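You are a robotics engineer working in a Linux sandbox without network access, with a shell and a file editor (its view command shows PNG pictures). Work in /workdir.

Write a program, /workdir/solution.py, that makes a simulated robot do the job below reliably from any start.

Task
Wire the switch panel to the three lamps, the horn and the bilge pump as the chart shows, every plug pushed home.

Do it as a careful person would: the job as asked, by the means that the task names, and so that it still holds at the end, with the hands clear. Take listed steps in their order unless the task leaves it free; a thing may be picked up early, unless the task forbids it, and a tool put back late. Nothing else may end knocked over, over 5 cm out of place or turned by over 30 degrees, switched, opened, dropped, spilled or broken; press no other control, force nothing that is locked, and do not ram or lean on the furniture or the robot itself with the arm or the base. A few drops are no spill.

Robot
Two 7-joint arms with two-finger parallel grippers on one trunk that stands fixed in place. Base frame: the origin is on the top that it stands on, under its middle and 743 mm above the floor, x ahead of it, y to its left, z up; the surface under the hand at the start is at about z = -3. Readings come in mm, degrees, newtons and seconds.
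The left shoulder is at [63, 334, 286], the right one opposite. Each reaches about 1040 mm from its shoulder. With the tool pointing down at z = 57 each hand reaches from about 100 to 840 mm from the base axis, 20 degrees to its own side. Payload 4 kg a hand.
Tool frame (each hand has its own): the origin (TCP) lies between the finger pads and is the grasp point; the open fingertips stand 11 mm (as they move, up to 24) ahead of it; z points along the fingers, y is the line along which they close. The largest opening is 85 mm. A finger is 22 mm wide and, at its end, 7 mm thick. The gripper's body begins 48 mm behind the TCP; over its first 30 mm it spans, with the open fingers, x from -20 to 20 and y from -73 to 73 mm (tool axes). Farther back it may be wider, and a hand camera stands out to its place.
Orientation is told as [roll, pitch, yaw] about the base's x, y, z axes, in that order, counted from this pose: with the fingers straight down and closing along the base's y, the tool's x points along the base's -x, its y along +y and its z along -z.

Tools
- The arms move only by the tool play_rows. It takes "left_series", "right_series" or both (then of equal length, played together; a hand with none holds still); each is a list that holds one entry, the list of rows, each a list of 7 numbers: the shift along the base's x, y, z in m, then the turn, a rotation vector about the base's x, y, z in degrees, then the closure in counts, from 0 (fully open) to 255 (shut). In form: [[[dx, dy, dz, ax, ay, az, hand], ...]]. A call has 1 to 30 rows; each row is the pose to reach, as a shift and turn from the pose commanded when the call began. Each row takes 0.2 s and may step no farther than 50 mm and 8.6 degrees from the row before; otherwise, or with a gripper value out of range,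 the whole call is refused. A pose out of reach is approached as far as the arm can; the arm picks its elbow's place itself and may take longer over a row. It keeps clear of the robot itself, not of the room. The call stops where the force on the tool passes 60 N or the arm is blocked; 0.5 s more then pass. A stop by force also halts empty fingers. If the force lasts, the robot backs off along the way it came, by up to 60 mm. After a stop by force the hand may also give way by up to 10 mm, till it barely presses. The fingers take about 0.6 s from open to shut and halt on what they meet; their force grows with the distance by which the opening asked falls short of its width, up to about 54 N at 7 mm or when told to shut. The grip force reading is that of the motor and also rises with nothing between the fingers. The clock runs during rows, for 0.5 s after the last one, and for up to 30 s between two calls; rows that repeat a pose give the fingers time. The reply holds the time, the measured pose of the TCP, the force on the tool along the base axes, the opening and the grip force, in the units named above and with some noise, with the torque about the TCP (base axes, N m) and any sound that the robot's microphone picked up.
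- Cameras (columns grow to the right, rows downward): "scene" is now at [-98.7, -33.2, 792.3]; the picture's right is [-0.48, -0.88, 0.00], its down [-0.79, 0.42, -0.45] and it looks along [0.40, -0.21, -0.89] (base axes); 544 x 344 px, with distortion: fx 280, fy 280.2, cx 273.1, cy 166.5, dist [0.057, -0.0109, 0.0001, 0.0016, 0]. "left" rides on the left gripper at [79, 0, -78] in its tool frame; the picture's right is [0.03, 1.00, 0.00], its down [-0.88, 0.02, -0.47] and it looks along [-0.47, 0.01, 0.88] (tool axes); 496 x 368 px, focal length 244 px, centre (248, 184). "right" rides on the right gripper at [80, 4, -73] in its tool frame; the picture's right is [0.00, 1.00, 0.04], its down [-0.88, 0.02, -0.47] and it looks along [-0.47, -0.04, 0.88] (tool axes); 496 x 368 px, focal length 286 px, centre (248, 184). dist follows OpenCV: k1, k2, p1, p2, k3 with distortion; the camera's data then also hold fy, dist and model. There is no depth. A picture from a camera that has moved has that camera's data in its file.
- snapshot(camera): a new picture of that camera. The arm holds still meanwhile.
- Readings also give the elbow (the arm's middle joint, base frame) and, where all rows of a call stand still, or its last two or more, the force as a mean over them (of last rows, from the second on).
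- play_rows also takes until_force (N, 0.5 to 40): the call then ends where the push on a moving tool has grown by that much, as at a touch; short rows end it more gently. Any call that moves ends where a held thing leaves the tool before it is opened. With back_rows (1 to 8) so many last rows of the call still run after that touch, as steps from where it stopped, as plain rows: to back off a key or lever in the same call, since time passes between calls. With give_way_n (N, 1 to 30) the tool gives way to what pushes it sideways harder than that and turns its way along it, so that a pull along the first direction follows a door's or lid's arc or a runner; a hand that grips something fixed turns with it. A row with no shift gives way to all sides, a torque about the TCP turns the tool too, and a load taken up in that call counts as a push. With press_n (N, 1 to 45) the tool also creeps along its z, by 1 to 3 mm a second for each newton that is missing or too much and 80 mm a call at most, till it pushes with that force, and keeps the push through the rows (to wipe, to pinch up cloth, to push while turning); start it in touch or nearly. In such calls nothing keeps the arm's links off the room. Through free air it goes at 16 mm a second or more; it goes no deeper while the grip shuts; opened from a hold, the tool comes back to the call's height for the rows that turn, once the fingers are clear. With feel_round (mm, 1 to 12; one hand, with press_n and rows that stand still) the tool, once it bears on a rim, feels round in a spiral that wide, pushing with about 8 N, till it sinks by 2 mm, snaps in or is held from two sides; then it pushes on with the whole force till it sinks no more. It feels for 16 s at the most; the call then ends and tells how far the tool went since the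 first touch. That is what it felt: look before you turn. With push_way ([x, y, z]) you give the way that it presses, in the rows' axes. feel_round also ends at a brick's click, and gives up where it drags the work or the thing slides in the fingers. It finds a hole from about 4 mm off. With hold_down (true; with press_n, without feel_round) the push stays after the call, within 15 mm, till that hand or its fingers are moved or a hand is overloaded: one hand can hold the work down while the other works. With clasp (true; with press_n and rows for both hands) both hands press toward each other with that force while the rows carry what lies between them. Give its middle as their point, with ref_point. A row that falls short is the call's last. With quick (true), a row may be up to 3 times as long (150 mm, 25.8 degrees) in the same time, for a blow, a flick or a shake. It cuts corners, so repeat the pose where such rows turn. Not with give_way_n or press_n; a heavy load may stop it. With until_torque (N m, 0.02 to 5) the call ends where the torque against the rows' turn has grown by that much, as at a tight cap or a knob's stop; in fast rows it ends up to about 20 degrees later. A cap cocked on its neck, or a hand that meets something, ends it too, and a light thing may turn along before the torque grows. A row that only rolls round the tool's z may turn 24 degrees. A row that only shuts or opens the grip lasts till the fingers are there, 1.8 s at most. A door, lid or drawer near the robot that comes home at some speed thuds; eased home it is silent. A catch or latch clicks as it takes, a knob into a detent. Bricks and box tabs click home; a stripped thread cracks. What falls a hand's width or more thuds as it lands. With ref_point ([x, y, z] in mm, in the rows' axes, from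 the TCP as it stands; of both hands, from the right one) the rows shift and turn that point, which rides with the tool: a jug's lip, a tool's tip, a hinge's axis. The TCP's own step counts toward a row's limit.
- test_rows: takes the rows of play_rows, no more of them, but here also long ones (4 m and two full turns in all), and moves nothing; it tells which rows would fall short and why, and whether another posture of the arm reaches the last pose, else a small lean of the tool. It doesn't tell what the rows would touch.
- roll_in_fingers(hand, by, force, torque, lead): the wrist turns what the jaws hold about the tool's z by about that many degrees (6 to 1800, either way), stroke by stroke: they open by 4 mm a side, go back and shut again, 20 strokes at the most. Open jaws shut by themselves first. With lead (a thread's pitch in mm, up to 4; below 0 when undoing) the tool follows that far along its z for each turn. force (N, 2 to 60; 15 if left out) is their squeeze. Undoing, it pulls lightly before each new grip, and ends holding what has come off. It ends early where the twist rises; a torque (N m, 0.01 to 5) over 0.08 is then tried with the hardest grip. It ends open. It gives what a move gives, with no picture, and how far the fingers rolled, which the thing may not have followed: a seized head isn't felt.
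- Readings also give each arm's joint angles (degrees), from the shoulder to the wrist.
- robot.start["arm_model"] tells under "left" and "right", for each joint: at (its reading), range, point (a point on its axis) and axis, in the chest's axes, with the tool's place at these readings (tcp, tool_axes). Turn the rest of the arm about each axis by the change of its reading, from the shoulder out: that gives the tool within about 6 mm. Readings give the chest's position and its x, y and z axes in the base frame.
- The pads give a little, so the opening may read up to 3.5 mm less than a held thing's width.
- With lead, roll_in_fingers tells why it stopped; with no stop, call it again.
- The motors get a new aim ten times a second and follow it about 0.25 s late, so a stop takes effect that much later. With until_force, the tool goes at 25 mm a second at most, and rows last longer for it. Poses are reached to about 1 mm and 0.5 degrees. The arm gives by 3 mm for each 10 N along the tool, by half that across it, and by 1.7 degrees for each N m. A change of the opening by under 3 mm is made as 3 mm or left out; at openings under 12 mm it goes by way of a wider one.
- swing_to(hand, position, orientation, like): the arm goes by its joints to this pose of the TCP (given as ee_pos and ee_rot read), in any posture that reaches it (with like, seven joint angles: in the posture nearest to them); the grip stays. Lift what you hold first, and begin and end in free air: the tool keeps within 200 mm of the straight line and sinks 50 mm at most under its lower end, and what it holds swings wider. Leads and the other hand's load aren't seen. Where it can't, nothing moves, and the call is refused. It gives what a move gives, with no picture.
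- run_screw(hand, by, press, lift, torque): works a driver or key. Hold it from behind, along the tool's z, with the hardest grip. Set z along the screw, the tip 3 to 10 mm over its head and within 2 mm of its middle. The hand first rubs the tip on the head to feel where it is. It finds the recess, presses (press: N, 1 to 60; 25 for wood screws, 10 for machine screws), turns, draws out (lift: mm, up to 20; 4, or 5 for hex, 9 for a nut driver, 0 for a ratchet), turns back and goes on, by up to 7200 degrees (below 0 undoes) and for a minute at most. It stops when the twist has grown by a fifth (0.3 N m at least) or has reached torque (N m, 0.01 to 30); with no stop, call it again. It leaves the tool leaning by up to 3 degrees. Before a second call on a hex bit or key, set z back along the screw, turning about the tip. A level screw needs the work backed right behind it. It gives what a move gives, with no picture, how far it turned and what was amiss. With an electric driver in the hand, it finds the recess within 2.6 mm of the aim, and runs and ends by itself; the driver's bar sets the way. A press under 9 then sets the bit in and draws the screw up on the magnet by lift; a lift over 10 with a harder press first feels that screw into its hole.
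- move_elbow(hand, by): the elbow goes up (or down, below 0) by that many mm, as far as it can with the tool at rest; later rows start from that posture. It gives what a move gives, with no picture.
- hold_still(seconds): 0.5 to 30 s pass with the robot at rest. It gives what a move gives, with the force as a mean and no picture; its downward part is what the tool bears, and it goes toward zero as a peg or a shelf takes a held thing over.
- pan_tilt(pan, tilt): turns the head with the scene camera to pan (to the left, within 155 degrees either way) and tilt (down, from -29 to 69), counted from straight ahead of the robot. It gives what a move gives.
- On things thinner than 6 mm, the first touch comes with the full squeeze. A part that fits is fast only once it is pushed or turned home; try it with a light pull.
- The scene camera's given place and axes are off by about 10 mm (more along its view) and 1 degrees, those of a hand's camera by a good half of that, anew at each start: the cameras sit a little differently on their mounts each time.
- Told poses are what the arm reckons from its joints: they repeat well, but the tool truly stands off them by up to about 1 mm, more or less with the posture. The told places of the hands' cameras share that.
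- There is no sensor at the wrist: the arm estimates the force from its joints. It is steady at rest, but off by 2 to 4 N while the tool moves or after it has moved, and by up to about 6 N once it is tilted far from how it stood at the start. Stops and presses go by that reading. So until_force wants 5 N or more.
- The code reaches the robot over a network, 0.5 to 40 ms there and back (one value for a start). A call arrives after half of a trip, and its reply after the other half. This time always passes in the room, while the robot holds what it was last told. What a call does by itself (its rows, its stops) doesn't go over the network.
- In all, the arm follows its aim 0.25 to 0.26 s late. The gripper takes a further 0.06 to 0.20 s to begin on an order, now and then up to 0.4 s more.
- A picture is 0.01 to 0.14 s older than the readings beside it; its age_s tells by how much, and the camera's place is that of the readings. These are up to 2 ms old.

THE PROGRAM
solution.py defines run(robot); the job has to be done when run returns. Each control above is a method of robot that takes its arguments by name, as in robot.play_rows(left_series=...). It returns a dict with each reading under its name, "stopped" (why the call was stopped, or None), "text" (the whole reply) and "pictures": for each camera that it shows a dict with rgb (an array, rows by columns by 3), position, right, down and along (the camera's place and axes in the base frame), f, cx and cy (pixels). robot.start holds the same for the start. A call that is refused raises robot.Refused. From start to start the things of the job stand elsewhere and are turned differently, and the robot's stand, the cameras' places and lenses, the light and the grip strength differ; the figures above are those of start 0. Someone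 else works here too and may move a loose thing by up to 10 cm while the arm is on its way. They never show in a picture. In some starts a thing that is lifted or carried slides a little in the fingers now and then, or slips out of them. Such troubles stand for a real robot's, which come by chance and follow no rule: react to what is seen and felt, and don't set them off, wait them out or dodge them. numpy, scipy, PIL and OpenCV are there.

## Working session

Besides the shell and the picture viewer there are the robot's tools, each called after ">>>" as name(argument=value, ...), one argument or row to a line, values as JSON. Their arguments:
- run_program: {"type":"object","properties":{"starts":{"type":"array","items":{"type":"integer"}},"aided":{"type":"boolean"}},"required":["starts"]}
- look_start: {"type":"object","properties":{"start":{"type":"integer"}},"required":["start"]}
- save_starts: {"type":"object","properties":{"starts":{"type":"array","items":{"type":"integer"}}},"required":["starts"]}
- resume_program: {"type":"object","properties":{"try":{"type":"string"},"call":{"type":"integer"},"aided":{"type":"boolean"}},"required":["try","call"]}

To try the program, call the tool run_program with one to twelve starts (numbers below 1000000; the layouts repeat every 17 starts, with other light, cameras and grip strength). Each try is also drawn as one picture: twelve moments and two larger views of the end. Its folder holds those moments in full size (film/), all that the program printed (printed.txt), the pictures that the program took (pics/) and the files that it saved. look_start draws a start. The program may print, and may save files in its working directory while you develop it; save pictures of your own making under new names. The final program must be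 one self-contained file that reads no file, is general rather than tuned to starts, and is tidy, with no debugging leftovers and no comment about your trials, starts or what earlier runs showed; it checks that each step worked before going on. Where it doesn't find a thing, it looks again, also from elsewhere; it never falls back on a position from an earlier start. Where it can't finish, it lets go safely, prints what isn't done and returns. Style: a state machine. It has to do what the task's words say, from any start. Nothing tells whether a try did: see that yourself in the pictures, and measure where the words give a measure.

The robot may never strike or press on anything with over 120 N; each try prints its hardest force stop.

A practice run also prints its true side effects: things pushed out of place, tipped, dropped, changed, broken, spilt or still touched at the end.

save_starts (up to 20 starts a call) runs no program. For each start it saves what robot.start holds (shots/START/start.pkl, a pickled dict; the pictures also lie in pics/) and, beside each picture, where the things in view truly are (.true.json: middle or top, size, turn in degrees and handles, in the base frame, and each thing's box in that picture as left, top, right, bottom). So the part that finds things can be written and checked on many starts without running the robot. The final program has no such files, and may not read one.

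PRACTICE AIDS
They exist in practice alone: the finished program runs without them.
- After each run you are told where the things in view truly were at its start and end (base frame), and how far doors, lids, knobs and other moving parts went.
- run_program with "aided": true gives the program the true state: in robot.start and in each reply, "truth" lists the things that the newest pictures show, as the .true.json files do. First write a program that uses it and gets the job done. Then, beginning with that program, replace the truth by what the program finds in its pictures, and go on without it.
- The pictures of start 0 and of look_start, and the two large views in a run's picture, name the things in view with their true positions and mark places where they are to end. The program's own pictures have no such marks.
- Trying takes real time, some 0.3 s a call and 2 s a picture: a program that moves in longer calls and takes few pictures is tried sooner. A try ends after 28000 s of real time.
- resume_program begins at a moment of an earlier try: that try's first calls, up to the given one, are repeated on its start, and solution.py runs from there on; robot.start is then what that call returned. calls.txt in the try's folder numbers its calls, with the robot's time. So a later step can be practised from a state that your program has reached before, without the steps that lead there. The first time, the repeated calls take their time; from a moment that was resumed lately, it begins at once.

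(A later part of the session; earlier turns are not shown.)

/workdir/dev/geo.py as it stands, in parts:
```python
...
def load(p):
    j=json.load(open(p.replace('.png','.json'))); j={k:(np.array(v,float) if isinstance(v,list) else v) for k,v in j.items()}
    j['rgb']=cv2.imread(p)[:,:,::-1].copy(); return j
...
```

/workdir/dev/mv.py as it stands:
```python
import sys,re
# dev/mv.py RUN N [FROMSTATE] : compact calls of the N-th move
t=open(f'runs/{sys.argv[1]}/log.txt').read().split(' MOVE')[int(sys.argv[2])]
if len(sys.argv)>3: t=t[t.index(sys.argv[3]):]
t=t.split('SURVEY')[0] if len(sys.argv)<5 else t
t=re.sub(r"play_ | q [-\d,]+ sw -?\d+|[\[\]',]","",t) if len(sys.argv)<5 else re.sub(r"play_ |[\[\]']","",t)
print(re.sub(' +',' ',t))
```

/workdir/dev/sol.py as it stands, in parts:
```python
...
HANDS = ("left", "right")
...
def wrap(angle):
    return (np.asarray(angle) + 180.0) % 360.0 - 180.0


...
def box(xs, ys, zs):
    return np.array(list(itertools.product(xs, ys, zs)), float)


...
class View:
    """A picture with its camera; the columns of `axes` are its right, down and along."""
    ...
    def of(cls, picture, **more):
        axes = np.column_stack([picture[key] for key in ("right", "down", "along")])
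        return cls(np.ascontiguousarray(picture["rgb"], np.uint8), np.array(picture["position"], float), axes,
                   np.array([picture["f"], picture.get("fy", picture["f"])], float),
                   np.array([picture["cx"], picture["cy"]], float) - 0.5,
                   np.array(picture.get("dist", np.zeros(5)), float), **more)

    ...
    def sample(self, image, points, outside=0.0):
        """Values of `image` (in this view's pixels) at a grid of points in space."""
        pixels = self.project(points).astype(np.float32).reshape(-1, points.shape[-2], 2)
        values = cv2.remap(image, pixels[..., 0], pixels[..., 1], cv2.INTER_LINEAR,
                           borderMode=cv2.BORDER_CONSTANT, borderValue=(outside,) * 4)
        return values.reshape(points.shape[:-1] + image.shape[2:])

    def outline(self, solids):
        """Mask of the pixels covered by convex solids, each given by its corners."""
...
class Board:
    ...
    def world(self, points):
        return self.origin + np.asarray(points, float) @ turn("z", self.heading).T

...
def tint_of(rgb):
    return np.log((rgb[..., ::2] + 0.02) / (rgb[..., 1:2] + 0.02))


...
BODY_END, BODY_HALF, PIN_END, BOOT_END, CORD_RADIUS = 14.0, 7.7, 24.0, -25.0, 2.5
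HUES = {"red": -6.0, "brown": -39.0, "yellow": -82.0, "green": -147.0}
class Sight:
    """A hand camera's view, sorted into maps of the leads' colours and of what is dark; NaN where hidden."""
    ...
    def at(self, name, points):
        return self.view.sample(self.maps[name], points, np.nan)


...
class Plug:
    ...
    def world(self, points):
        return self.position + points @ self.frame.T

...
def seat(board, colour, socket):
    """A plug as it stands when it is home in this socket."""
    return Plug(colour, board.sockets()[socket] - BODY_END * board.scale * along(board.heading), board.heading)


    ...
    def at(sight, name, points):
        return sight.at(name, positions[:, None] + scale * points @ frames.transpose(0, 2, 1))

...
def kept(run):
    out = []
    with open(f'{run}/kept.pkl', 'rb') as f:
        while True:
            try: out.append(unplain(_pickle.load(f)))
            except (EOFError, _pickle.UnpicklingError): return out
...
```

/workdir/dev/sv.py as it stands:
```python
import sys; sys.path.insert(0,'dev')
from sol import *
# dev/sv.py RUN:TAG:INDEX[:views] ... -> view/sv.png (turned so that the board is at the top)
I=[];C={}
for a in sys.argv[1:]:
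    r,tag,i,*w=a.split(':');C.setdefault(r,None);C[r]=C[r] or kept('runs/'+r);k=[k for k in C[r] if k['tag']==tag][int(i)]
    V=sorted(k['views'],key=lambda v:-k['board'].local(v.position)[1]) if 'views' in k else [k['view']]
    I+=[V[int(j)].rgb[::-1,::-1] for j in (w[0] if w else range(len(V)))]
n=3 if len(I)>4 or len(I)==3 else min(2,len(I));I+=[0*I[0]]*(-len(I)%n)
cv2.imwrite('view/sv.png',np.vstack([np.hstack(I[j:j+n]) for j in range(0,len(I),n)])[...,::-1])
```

```bash
cd /workdir && python3 dev/sv.py 016_start7:survey:8 && cat > /tmp/t.py <<'E'
import sys; sys.path.insert(0,'dev')
from sol import *
K=[k for k in kept('runs/016_start7') if k['tag']=='survey']
for i in range(1,14):
    k=K[i];b=k['board'];O=[Sight(v,b,k['shift']) for v in k['views']]
    out=[]
    for s in (5,0):
        p=seat(b,'red',s);top=p.world(box((-8,-4,0,4,8),(-3,0,3),(BODY_HALF,)))[None]
        out.append([ (round(float(o.at('red',top).mean()),2), round(float(np.median(o.view.sample(o.hue.astype(np.float32),top))))) for o in O[:4] if np.isfinite(o.at('red',top).mean())])
    print(i,k['hand'],k['shift'],out)
E
python3 /tmp/t.py
```

```text
1 left 5.0 [[(1.0, -14), (1.0, -14)], [(0.0, -20), (0.0, 105), (0.0, -30), (0.0, 77)]]
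2 left 7.0 [[(1.0, -14), (0.93, -14)], [(1.0, -15), (1.0, -14), (0.98, -14)]]
3 left 7.0 [[(1.0, -14), (0.96, -14)], [(1.0, -14), (0.74, -15), (1.0, -13)]]
4 left 7.0 [[(0.87, -15), (1.0, -14)], [(0.96, -15), (1.0, -15), (0.84, -15), (1.0, -14)]]
5 right 3.0 [[(0.07, -24), (0.05, -23)], [(0.05, -22)]]
6 left 8.0 [[(0.6, -15), (1.0, -14)], [(0.89, -14), (0.84, -14), (0.65, -14)]]
7 left 8.0 [[(1.0, -14), (0.96, -14)], [(0.9, -14), (0.56, -15), (0.98, -14), (0.92, -14)]]
8 left 8.0 [[(1.0, -14), (0.94, -14)], [(0.94, -14), (0.47, -15), (0.65, -15)]]
9 left 8.0 [[(0.0, -39), (0.0, 31)], [(0.67, -15), (0.59, -14), (0.75, -14)]]
10 left 8.0 [[(0.0, -31), (0.0, 58)], [(0.67, -14), (0.57, -15), (1.0, -13), (0.88, -14)]]
11 right 3.0 [[(0.0, 2), (0.0, -38)], [(0.12, -22)]]
12 right 3.0 [[(0.0, 1), (0.0, -41)], [(0.15, -23), (0.0, -23)]]
13 right 3.0 [[(0.0, -40), (0.0, 9)], [(0.05, -23), (0.2, -23), (0.17, -24)]]
```

View /workdir/view/sv.png

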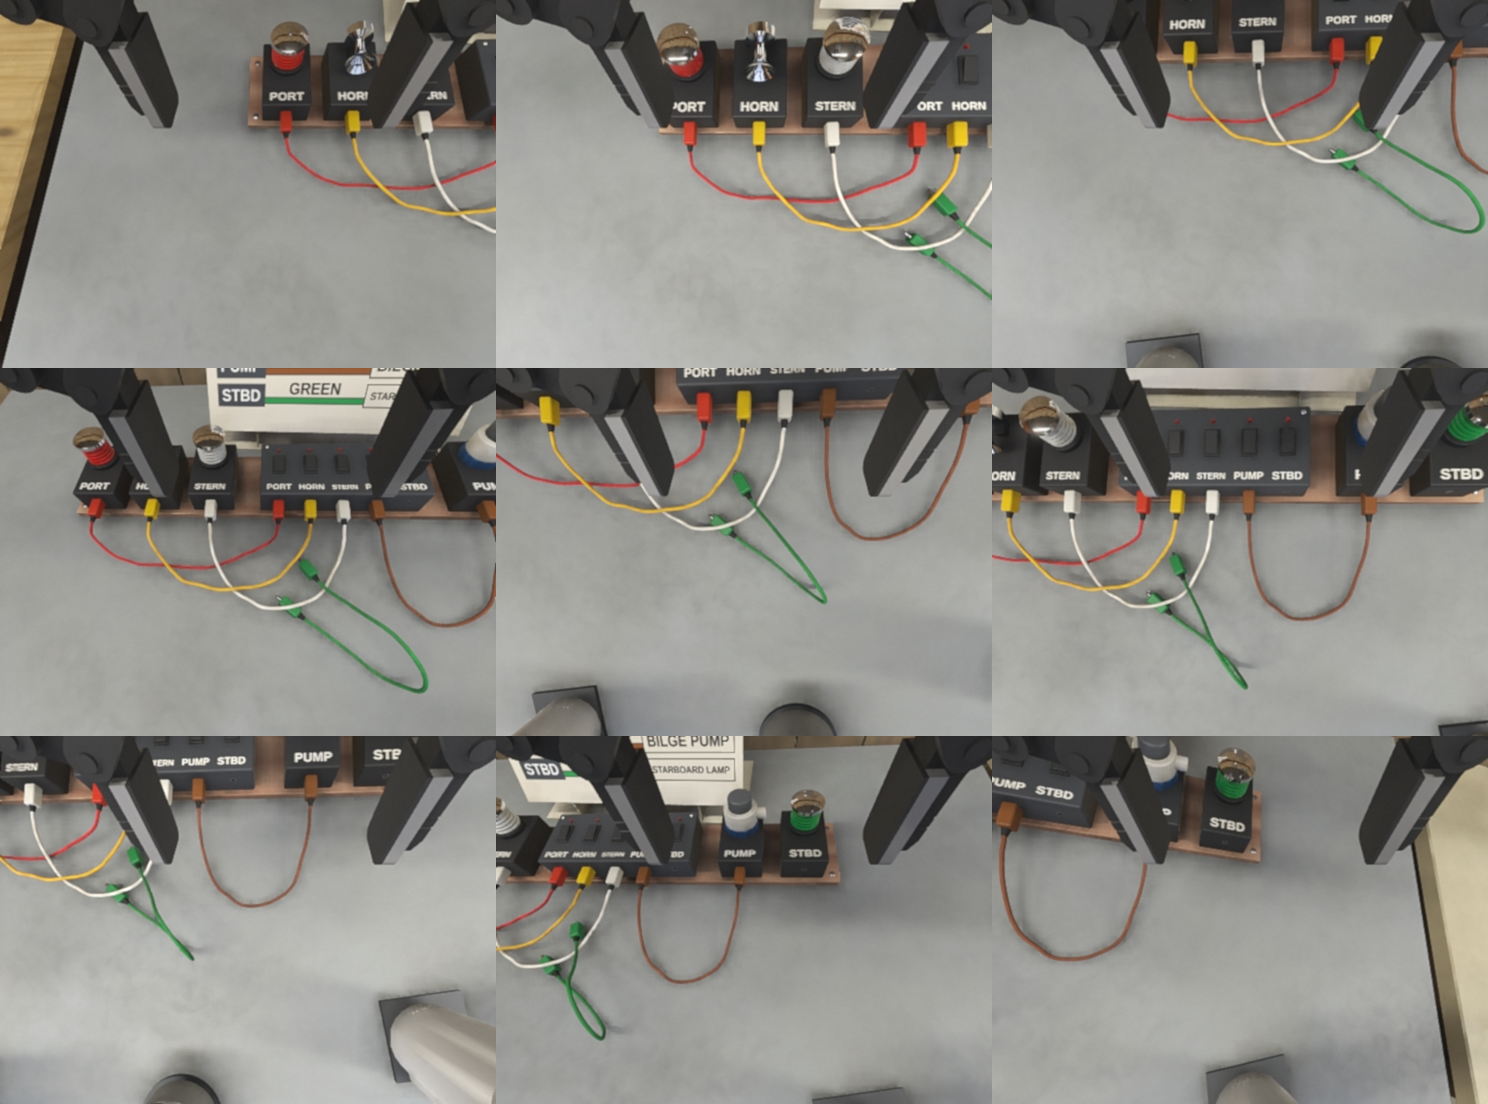

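```bash
cd /workdir && grep -n "def tint_of" -A8 src/*.py; ls runs | tr '\n' ' '; ls shots/0 shots/0/pics; cat > /tmp/t.py <<'E'
import sys,glob,json,pickle; sys.path.insert(0,'dev')
from sol import *
for d in sorted(glob.glob('shots/*'),key=lambda s:int(s.split('/')[1])):
    st=pickle.load(open(d+'/start.pkl','rb'));line=d[6:].rjust(7)
    for h in HANDS:
        v=View.of(st['pictures'][h]);f=glob.glob(d+f'/pics/*{h}*.true.json')
        T=json.load(open(f[0])) if f else []
        if isinstance(T,dict): T=T.get('things',T)
        rgb=cv2.GaussianBlur(v.rgb.astype(np.float32),(0,0),0.6)
        P=[t for t in T if t['name'].endswith(' plug')]
        if not P: line+=' |'+' '*40; continue
        c=np.mean([t['centre'] for t in P],0)
        m=v.outline([c+box((-80,80),(-120,120),(0,))])
        if m.sum()<100: line+=' |'+' '*40; continue
        rgb/=np.median(rgb[m],0);t_=tint_of(rgb);hue=np.degrees(np.arctan2(t_[...,1],t_[...,0]));viv=np.linalg.norm(t_,axis=-1)
        line+=' |'
        for col in ('red','brown','yellow','green'):
            H=[]
            for t in P:
                if t['name']==col+' plug':
                    l,tp,r,b=[int(x) for x in t['box']];s=np.s_[max(tp,0):b,max(l,0):r]
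                    k=(viv[s]>0.3)&(abs(wrap(hue[s]-HUES[col]))<35)
                    if k.sum()>25: H.append((np.median(hue[s][k]),np.percentile(viv[s][k],70)))
            line+=' %4.0f %.2f'%tuple(np.mean(H,0)) if H else ' '*10
    print(line)
E
python3 /tmp/t.py
```

```text
src/40_chart.py:10:def tint_of(rgb):
src/40_chart.py-11-    return np.log((rgb[..., ::2] + 0.02) / (rgb[..., 1:2] + 0.02))
src/40_chart.py-12-
src/40_chart.py-13-
src/40_chart.py-14-def word_shape(patch):
src/40_chart.py-15-    """The bright lettering of a patch, cropped to its extent, as a vector of unit length."""
src/40_chart.py-16-    ink = ramp(patch, *np.percentile(patch, (25, 97)) + (0, 1e-3)).astype(np.float32)
src/40_chart.py-17-    rows, columns = np.nonzero(ink > 0.5)
src/40_chart.py-18-    if len(rows) < 20:
003_start0 004_start0 005_start0 006_start0 006_start14 007_start10 007_start1003 007_start14 007_start3 007_start4 007_start5 007_start6 007_start8 008_start3 009_start1 009_start10 009_start4 010_start1 010_start10 010_start4 011_start1 012_start1 013_start1 014_start1 014_start10 014_start4 015_start0 015_start1 015_start10 015_start14 015_start2 015_start6 016_start0 016_start3 016_start5 016_start7 016_start8 016_start9 shots/0:
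pics
start.pkl

shots/0/pics:
000_left.json
000_left.png
000_left.true.json
000_right.json
000_right.png
000_right.true.json
000_scene.json
000_scene.png
000_scene.true.jsonTraceback (most recent call last):
  File "/tmp/t.py", line 21, in <module>
    l,tp,r,b=[int(x) for x in t['box']];s=np.s_[max(tp,0):b,max(l,0):r]
                              ~^^^^^^^
KeyError: 'box'
```

```bash
cd /workdir && head -c 500 shots/0/pics/000_left.true.json; echo; cat src/40_chart.py
```

```text
{"time_s": 0.0, "things": [{"name": "red lead", "centre": [218.0, 86.0, 3.0], "corners": [[160.0, 70.0, 0.0], [303.0, 88.0, 8.0], [303.0, 88.0, 8.0], [177.0, 125.0, -1.0]], "top_z": 8.0}, {"name": "red plug", "centre": [300.0, 69.0, 5.0], "size": [15.0, 15.0, 48.0], "yaw": -107.0, "tilt": 90, "foot_top_z": [-3.0, 12.0], "box": [298, 0, 307, 8]}, {"name": "red plug", "centre": [324.0, 80.0, 6.0], "size": [15.0, 15.0, 48.0], "yaw": -110.0, "tilt": 85, "foot_top_z": [-4.0, 15.0], "box": [302, 0, 32


# ---------------------------------------------------------------------------- the chart

# Colours as logarithms of (red / green, blue / green) under neutral light.
TINTS = {"red": (1.0, -0.1), "yellow": (0.1, -1.3), "white": (0.0, 0.0), "brown": (0.4, -0.3), "green": (-0.8, -0.45)}
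CHART_NAMES, CHART_LEAN = np.array([210.0, 180.0, 145.0]), 55.0


def tint_of(rgb):
    return np.log((rgb[..., ::2] + 0.02) / (rgb[..., 1:2] + 0.02))


def word_shape(patch):
    """The bright lettering of a patch, cropped to its extent, as a vector of unit length."""
    ink = ramp(patch, *np.percentile(patch, (25, 97)) + (0, 1e-3)).astype(np.float32)
    rows, columns = np.nonzero(ink > 0.5)
    if len(rows) < 20:
        raise Trouble("a label cannot be read")
    (top, bottom), (left, right) = np.percentile(rows, (2, 98)), np.percentile(columns, (1, 99))
    grid = np.meshgrid(np.linspace(top, bottom, 12), np.linspace(left, right, 64), indexing="ij")
    shape = ndimage.gaussian_filter(ndimage.map_coordinates(ink, grid, order=1), 1.0).ravel()
    return (shape - shape.mean()) / (shape.std() * np.sqrt(shape.size) + 1e-6)


def dark_plates(sheet, level):
    """The chart's dark name plates from the top down, each as its middle, its width vector and its height."""
    grey = sheet.max(axis=-1)
    parts, count = ndimage.label(ndimage.binary_opening(ndimage.binary_fill_holes(grey < level), np.ones((15, 15))))
    plates = []
    for number in range(1, count + 1):
        middle, (width, height), angle = cv2.minAreaRect(np.argwhere(parts == number)[:, ::-1].astype(np.float32))
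        if width < height:
            width, height, angle = height, width, angle - 90
        ground, letters = np.percentile(grey[parts == number], (30, 92))
        if 50 < width < 105 and 1.7 < width / height < 2.9 and ground < 0.6 and letters > ground + 0.2:
            plates.append((np.array(middle), width * along(wrap(2 * angle) / 2)[:2], height))
    column = np.median([middle[0] for middle, _, _ in plates] or [0])
    return [plate for plate in plates if abs(plate[0][0] - column) < 35]


def read_chart(view, board):
    """For each lead's colour, the shape of the circuit's name that the chart joins to it."""
    down = turn("y", -CHART_LEAN) @ (-1, 0, 0)
    corner = CHART_NAMES - 180 * down + (0, 200, 0)
    sheet = view.sample(view.rgb, board.world(lattice(corner, down, (0, -1, 0), 360, 520)))
    sheet = sheet / (np.percentile(sheet[120:240, 250:420].reshape(-1, 3), 70, axis=0) + 1)
    readings = (dark_plates(sheet, level) for level in (0.62, 0.68, 0.56, 0.74, 0.5))
    plates = next((plates for plates in readings if len(plates) == len(COLOURS)), None)
    if plates is None:
        raise Trouble("the chart's rows are not all in view")
    upright = plates[-1][0] - plates[0][0]
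    upright /= np.linalg.norm(upright)

    def patch(image, plate, rights, downs):
        middle, width, height = plate
        pixels = (middle + rights[None, :, None] * width + downs[:, None, None] * height * upright).astype(np.float32)
        return cv2.remap(image, pixels[..., 0], pixels[..., 1], cv2.INTER_LINEAR)

    grey = sheet.mean(axis=-1)
    names = [word_shape(patch(grey, plate, np.linspace(-0.46, 0.46, 140), np.linspace(-0.38, 0.38, 50)))
             for plate in plates]
    strips = [patch(sheet, plate, np.linspace(0.6, 0.9, 20), np.linspace(-0.4, 0.4, 25)) for plate in plates]
    tints = [max(tint_of(np.median(strip, axis=1)), key=np.linalg.norm) for strip in strips]
    misfit = np.linalg.norm(np.array([TINTS[colour] for colour in COLOURS])[:, None] - tints, axis=-1)
    rows = optimize.linear_sum_assignment(misfit)[1]
    DEBUG['tints'] = np.array(tints)  # DEBUG
    return {colour: names[row] for colour, row in zip(COLOURS, rows)}


def read_labels(views, board):
    """The shape of the name over each socket, from the view that shows it best."""
    names = []
    for index, y in enumerate(board.socket_ys()):
        half = 23.0 if index < len(PANEL_SOCKETS) else 29.0
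        grid = board.part(lattice((24, half, BLOCK_TOP), (-0.33, 0, 0), (0, -0.33, 0), 63, int(6 * half)), y)
        patches = []
        for view in views:
            grey = view.rgb.mean(axis=-1, dtype=np.float32)
            grey[view.outline(gripper_solids(view.tcp, view.tool, view.gap, 1.0)[1:])] = np.nan
            patch = view.sample(grey, grid, np.nan)
            if np.isfinite(patch).all():
                spans = view.project(grid[(1, 0), (0, 1)]) - view.project(grid[0, 0])
                patches.append((-np.linalg.svd(spans, compute_uv=False)[-1], patch))
        if not patches:
            raise Trouble("a socket's label is hidden")
        names.append(word_shape(min(patches, key=lambda item: item[0])[1]))
        DEBUG.setdefault('labels', []).append(min(patches, key=lambda item: item[0])[1])  # DEBUG
    return np.array(names)


def wiring_from(chart, labels):
    """For each lead's colour, its socket on the panel and its socket on a device."""
    likeness = np.array([chart[colour] for colour in COLOURS]) @ labels.T
    count = len(PANEL_SOCKETS)
    panel, device = (optimize.linear_sum_assignment(-part)[1] for part in np.split(likeness, [count], axis=1))
    DEBUG['likeness'] = likeness  # DEBUG
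    return {colour: (int(a), int(b) + count) for colour, a, b in zip(COLOURS, panel, device)}
```

```bash
cd /workdir && sed -i "s/if t\['name'\]==col+' plug':/if t['name']==col+' plug' and 'box' in t:/" /tmp/t.py && python3 /tmp/t.py | grep -v '| *| *$'; cat > dev/t_hue.py <<'E'
import sys,glob; sys.path.insert(0,'dev')
from sol import *
# hue/vividness histograms of first survey by each hand
I=[];seen=set()
for r in sorted(glob.glob('runs/01[0-9]_*')+glob.glob('runs/0[2-9][0-9]_*'))[::-1]:
    s=r.split('_')[1]
    try: K=[k for k in kept(r) if k['tag']=='survey']
    except FileNotFoundError: continue
    for h in HANDS:
        k=next((k for k in K if k['views'][0].hand==h),None)
        if not k or (s,h) in seen: continue
        seen.add((s,h));O=[Sight(v,k['board']) for v in k['views'][:4]]
        H=np.concatenate([o.hue[o.table] for o in O]);V=np.concatenate([o.vividness[o.table] for o in O])
        im=np.histogram2d(V,H,(75,120),((0.1,1.6),(-100,20)))[0][::-1]
        im=cv2.resize(np.clip(60*np.log1p(im),0,255).astype(np.uint8),None,fx=2,fy=2,interpolation=0)
        im[:,::40]=np.maximum(im[:,::40],60);im[-1]=255;im[:,0]=255
        cv2.putText(im,s[5:]+h[0],(3,14),0,0.5,255);I.append(im)
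I+=[0*I[0]]*(-len(I)%6)
cv2.imwrite('view/hue.png',np.vstack([np.hstack(I[j:j+6]) for j in range(0,len(I),6)]))
E
python3 dev/t_hue.py
```

```text
      0 |   -6 0.92  -34 0.51  -77 1.02 -145 0.81 |                                        
      1 |   -0 0.97  -30 0.48  -77 0.87 -142 0.83 |   -3 0.90  -33 0.43           -142 0.59
      2 |    4 0.99            -75 0.92 -142 0.84 |   -5 0.76            -78 0.88 -141 0.60
      3 |            -40 0.50  -81 1.06 -147 0.83 |            -41 0.49           -147 0.77
      4 |   -0 1.02            -75 1.08 -143 0.87 |   -4 0.77  -33 0.43  -75 0.77 -139 0.57
      5 |                      -81 0.95 -147 0.75 |            -33 0.50           -145 0.88
      6 |    3 0.70            -75 0.75 -140 0.68 |                                        
      7 |  -11 0.99            -81 1.22 -147 0.91 |  -15 0.75  -44 0.54           -147 0.64
      8 |   -1 0.94  -30 0.46  -78 1.03 -144 0.88 |   -4 0.96  -35 0.54           -144 0.77
      9 |   -6 0.86            -78 0.76 -144 0.75 |    2 0.86  -29 0.38           -142 0.64
     10 |    4 0.82  -29 0.50  -76 0.94 -143 0.83 |            -32 0.45           -145 0.78
     11 |                      -76 0.77           |    6 0.73            -74 0.84 -139 0.73
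     12 |   -6 0.93  -37 0.57  -79 1.30 -145 0.95 |            -26 0.48           -141 0.83
     13 |                                         |            -27 0.43           -141 0.67
     14 |   -3 1.00            -80 1.06 -147 0.94 |   -2 0.74            -76 0.68 -143 0.56
     15 |    4 0.92                     -142 0.78 |   -1 0.80  -31 0.47           -143 0.70
     16 |  -13 0.84            -80 0.86 -147 0.73 |   -9 0.85  -37 0.49           -144 0.63
     17 |    5 0.80            -70 0.74 -140 0.78 |                                        
     18 |   -5 0.96                     -146 0.80 |   -4 0.95  -34 0.46           -143 0.70
     19 |   -9 1.09            -78 1.18 -146 0.95 |   -3 0.82            -77 1.08 -141 0.68
     34 |  -16 0.70  -43 0.45  -80 0.80 -150 0.66 |            -37 0.48           -146 0.77
     36 |   -3 0.90            -76 0.84 -144 0.74 |   -3 0.79            -76 0.92 -141 0.63
     51 |    7 0.85  -23 0.50  -73 0.79 -141 0.80 |                                        
    100 |  -14 0.84                     -148 0.67 |   -6 0.87  -37 0.48  -78 0.93 -145 0.72
    257 |            -38 0.63  -78 1.23 -146 0.95 |   -3 0.85            -73 0.81 -141 0.62
   1003 |  -12 0.77            -80 0.80 -147 0.67 |            -35 0.35                    
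   5004 |    2 0.78            -75 0.83 -142 0.78 |                                        
  20011 |    2 0.91  -31 0.53  -75 0.88 -143 0.81 |   -2 0.80            -77 0.93 -141 0.63
  99999 |                      -79 1.07 -143 0.85 |  -15 0.93  -43 0.54  -82 1.36 -147 0.77
 123456 |    3 1.04            -76 0.99 -141 0.91 |   -2 0.83            -76 0.84 -141 0.62
 555555 |                      -78 0.89 -146 0.79 |            -39 0.56           -147 0.83
 777001 |                      -75 1.04           |   -8 0.87  -37 0.55  -79 1.18 -143 0.69
 900002 |                      -82 1.22 -148 0.93 |  -14 0.97  -44 0.63  -82 1.62 -147 0.91
```

View /workdir/view/hue.png

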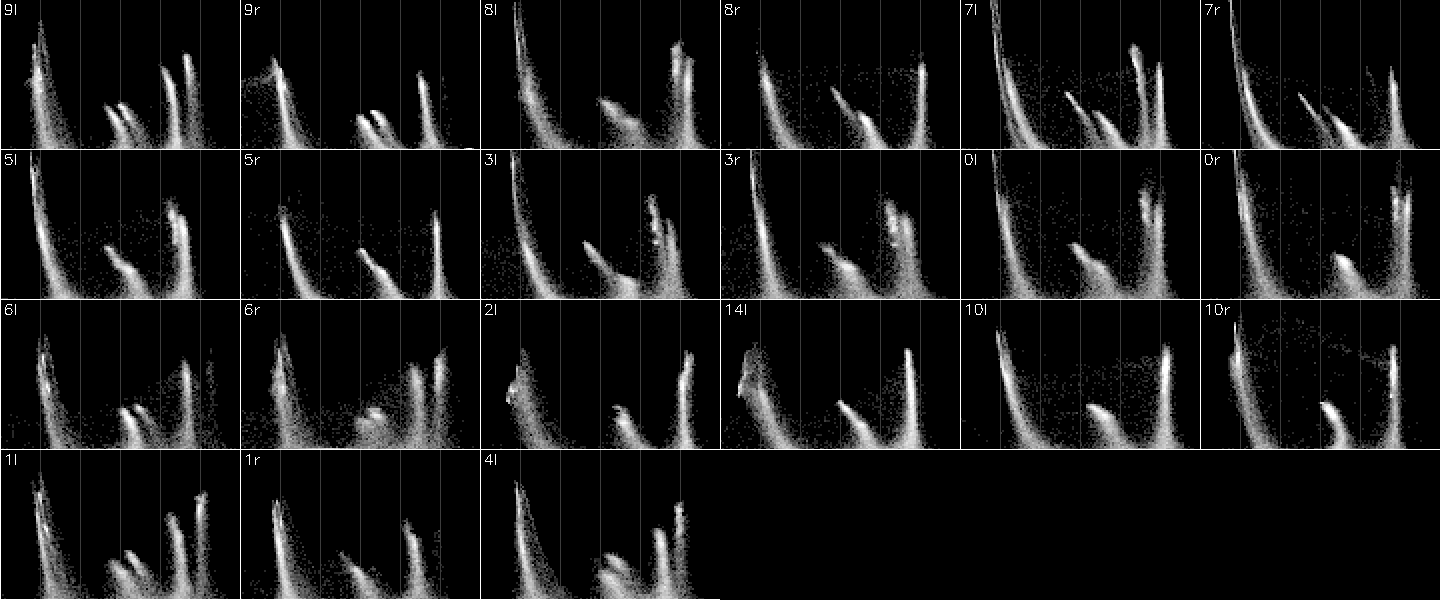

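```bash
cd /workdir && cat > /tmp/t2.py <<'E'
import sys,glob; sys.path.insert(0,'dev')
from sol import *
seen=set()
for r in sorted(glob.glob('runs/01[4-9]_*'))[::-1]:
    s=r.split('_')[1]
    if s in seen: continue
    seen.add(s)
    K=[k for k in kept(r) if k['tag']=='survey'];D={}
    for k in K[:12]:
        b=k['board']
        for v in k['views'][:4]:
            o=Sight(v,b)
            for t in k['truth'] or []:
                c=t['name'].split()[0]
                if t['name'] in('red plug','brown plug'):
                    top=(t['centre']+box((-2,0,2),(-2,0,2),(6,)))[None]
                    if np.isnan(o.at('red',top)).any(): continue
                    h,vv=[np.median(v.sample(m.astype(np.float32),top)) for m in (o.hue,o.vividness)]
                    if vv>0.3 and -60<h<30: D.setdefault((c,v.hand[0]),[]).append((h,vv,h+15+25*vv*vv))
    print(s,' '.join(f"{c[0]}{h}:{np.percentile(np.array(x)[:,2],(10,50,90)).round().astype(int)} v{np.median(np.array(x)[:,1]):.2f}" for (c,h),x in sorted(D.items())))
E
python3 /tmp/t2.py
```

```text
start9 bl:[-17 -17 -17] v0.52 br:[-13 -12 -11] v0.48 rl:[30 34 36] v1.01 rr:[39 41 42] v1.00
start8 bl:[-14 -13 -12] v0.56 br:[-17 -16 -16] v0.70 rl:[34 42 46] v1.08 rr:[42 45 48] v1.23
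start7 bl:[-21 -20 -19] v0.66 br:[-24 -24 -24] v0.65 rl:[26 34 37] v1.15 rr:[22 26 29] v1.17
start5 bl:[-22 -21 -20] v0.61 br:[-18 -16 -14] v0.58 rl:[16 23 30] v0.94 rr:[37 41 43] v1.15
start3 bl:[-22 -21 -20] v0.66 br:[-23 -22 -21] v0.67 rl:[19 31 36] v1.10 rr:[16 23 32] v0.97
start0 bl:[-18 -17 -16] v0.67 br:[-13 -13 -12] v0.65 rl:[22 31 37] v0.98 rr:[35 43 47] v1.09
start6 bl:[-9 -9 -8] v0.53 br:[-14 -12 -11] v0.52 rl:[48 51 52] v1.13 rr:[37 39 44] v1.01
start2 bl:[-10  -8  -7] v0.50 rl:[41 47 49] v1.06
start14 bl:[-17 -16 -15] v0.57 rl:[32 37 39] v1.07
start10 bl:[-11 -11 -11] v0.54 br:[-17 -16 -16] v0.59 rl:[30 38 46] v0.91 rr:[21 35 39] v1.01
start1 bl:[-14 -13 -12] v0.56 br:[-18 -17 -16] v0.54 rl:[42 46 50] v1.12 rr:[37 38 39] v1.07
start4 bl:[-14 -12 -11] v0.53 rl:[36 43 47] v1.06
```

```bash
cd /workdir && for m in 10 13 14 20; do python3 dev/mv.py 016_start7 $m | tail -n +3 | cut -c1-150; done; grep -h -o " g -\?[0-2]\.[0-9] " runs/01[56]*/log.txt | sort | uniq -c | tr '\n' ' '; python3 dev/sv.py 016_start7:close:9 016_start7:close:13 016_start7:close:19
```

```text
 #406 t605.9 l 286.2 25.1 79.6 0.1 0.0 47.3 F 1.1 -0.5 -0.7 g 21.7 
 #408 t606.7 l 285.4 25.2 70.2 0.2 0.0 47.3 F 1.3 0.1 -0.9 g 21.7 
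 #409 t609.2 l 285.0 25.2 20.3 0.2 0.0 47.3 F 0.8 0.0 -0.5 g 21.7 until_force 
 #410 t611.2 l 284.6 25.2 20.4 0.2 0.0 47.2 F 0.6 0.8 -0.4 g 2.3 
LAY_DOWN
 #411 t612.0 l 284.6 25.4 26.1 0.2 0.0 47.2 F -0.2 -0.5 -1.4 g 2.3 until_force 
 #412 t616.5 l 190.6 58.3 26.6 0.3 0.0 47.3 F 0.8 -0.2 -1.7 g 2.3 until_force 
TROUBLE the green lead slipped out of the fingers
RECOVER
 #413 t617.6 l 190.3 58.4 27.1 0.3 0.0 47.3 F 0.4 0.4 -2.2 g 14.4 
 #414 t618.9 l 190.4 58.0 85.1 -0.5 -0.1 47.2 F 1.0 0.1 -2.2 g 14.4 

 #531 t796.0 r 348.6 215.1 78.1 0.0 0.1 37.4 F -0.9 1.2 0.7 g 21.3 
 #533 t796.8 r 348.9 215.0 71.1 -0.1 0.1 37.4 F 0.7 0.7 0.8 g 21.3 
 #534 t799.5 r 348.8 215.3 20.5 0.0 0.1 37.4 F -0.4 -0.2 0.2 g 21.3 until_force 
 #535 t801.0 r 348.8 215.3 20.8 -0.1 0.1 37.4 F -0.4 -0.5 0.8 g 2.7 
LAY_DOWN
 #536 t801.7 r 348.8 215.1 26.4 -0.1 0.1 37.4 F -0.7 0.7 2.1 g 2.7 until_force 
 #537 t804.8 r 302.0 229.8 26.6 -0.9 0.2 37.4 F 2.6 -3.8 1.8 g 2.7 until_force stopped in row 4 (right hand): the force on the tool changed by as much
 #538 t806.8 r 302.7 228.8 26.3 -1.4 0.3 37.6 F -0.2 -0.5 0.4 g 14.8 
 #539 t808.1 r 299.5 234.5 85.0 -0.3 0.0 37.1 F -1.2 0.5 0.5 g 14.8 

 #558 t829.8 r 293.3 178.9 79.4 0.0 -0.1 -73.2 F -0.4 1.4 1.6 g 21.3 
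 #560 t830.5 r 293.1 178.5 70.9 0.0 -0.1 -73.2 F -0.9 -0.5 0.5 g 21.3 
 #561 t833.0 r 292.8 178.4 19.8 0.0 -0.1 -73.2 F -1.2 0.4 0.4 g 21.3 until_force 
 #562 t834.3 r 293.6 178.4 20.8 0.1 0.3 -73.2 F -0.9 0.9 1.2 g 1.1 
TROUBLE the fingers closed to 1.1 mm not on the red lead alone
RECOVER
 #563 t835.6 r 293.6 178.3 20.7 0.1 0.3 -73.2 F -0.9 0.8 0.8 g 14.4 
 #564 t836.9 r 293.0 178.2 78.7 0.1 0.4 -73.2 F -1.4 0.6 -0.2 g 14.4 

 #809 t1115.3 r 315.6 109.9 78.7 0.0 5.2 -32.5 F -1.0 -0.2 0.0 g 18.2 
 #811 t1116.1 r 314.1 110.8 71.1 0.0 5.2 -32.5 F -1.8 -1.2 0.3 g 18.2 
 #812 t1118.8 r 310.6 113.0 22.0 -0.4 5.0 -33.0 F 0.0 -0.9 1.2 g 18.2 until_force 
 #813 t1119.9 r 310.6 113.1 22.0 -0.1 4.5 -33.0 F -1.5 -0.3 1.2 g 0.4 
TROUBLE the fingers closed to 0.4 mm not on the red lead alone
RECOVER
 #814 t1121.0 r 310.6 113.1 22.0 -0.1 4.5 -33.0 F -1.4 -0.3 1.3 g 14.4 
 #815 t1122.5 r 314.3 110.7 79.2 0.3 4.8 -32.5 F -1.5 0.7 0.8 g 14.4 

      1  g 0.4        3  g 1.1        1  g 1.5        2  g 1.9        1  g 2.0        3  g 2.3       12  g 2.4       12  g 2.7       12  g 2.8        6  g 2.9  
```

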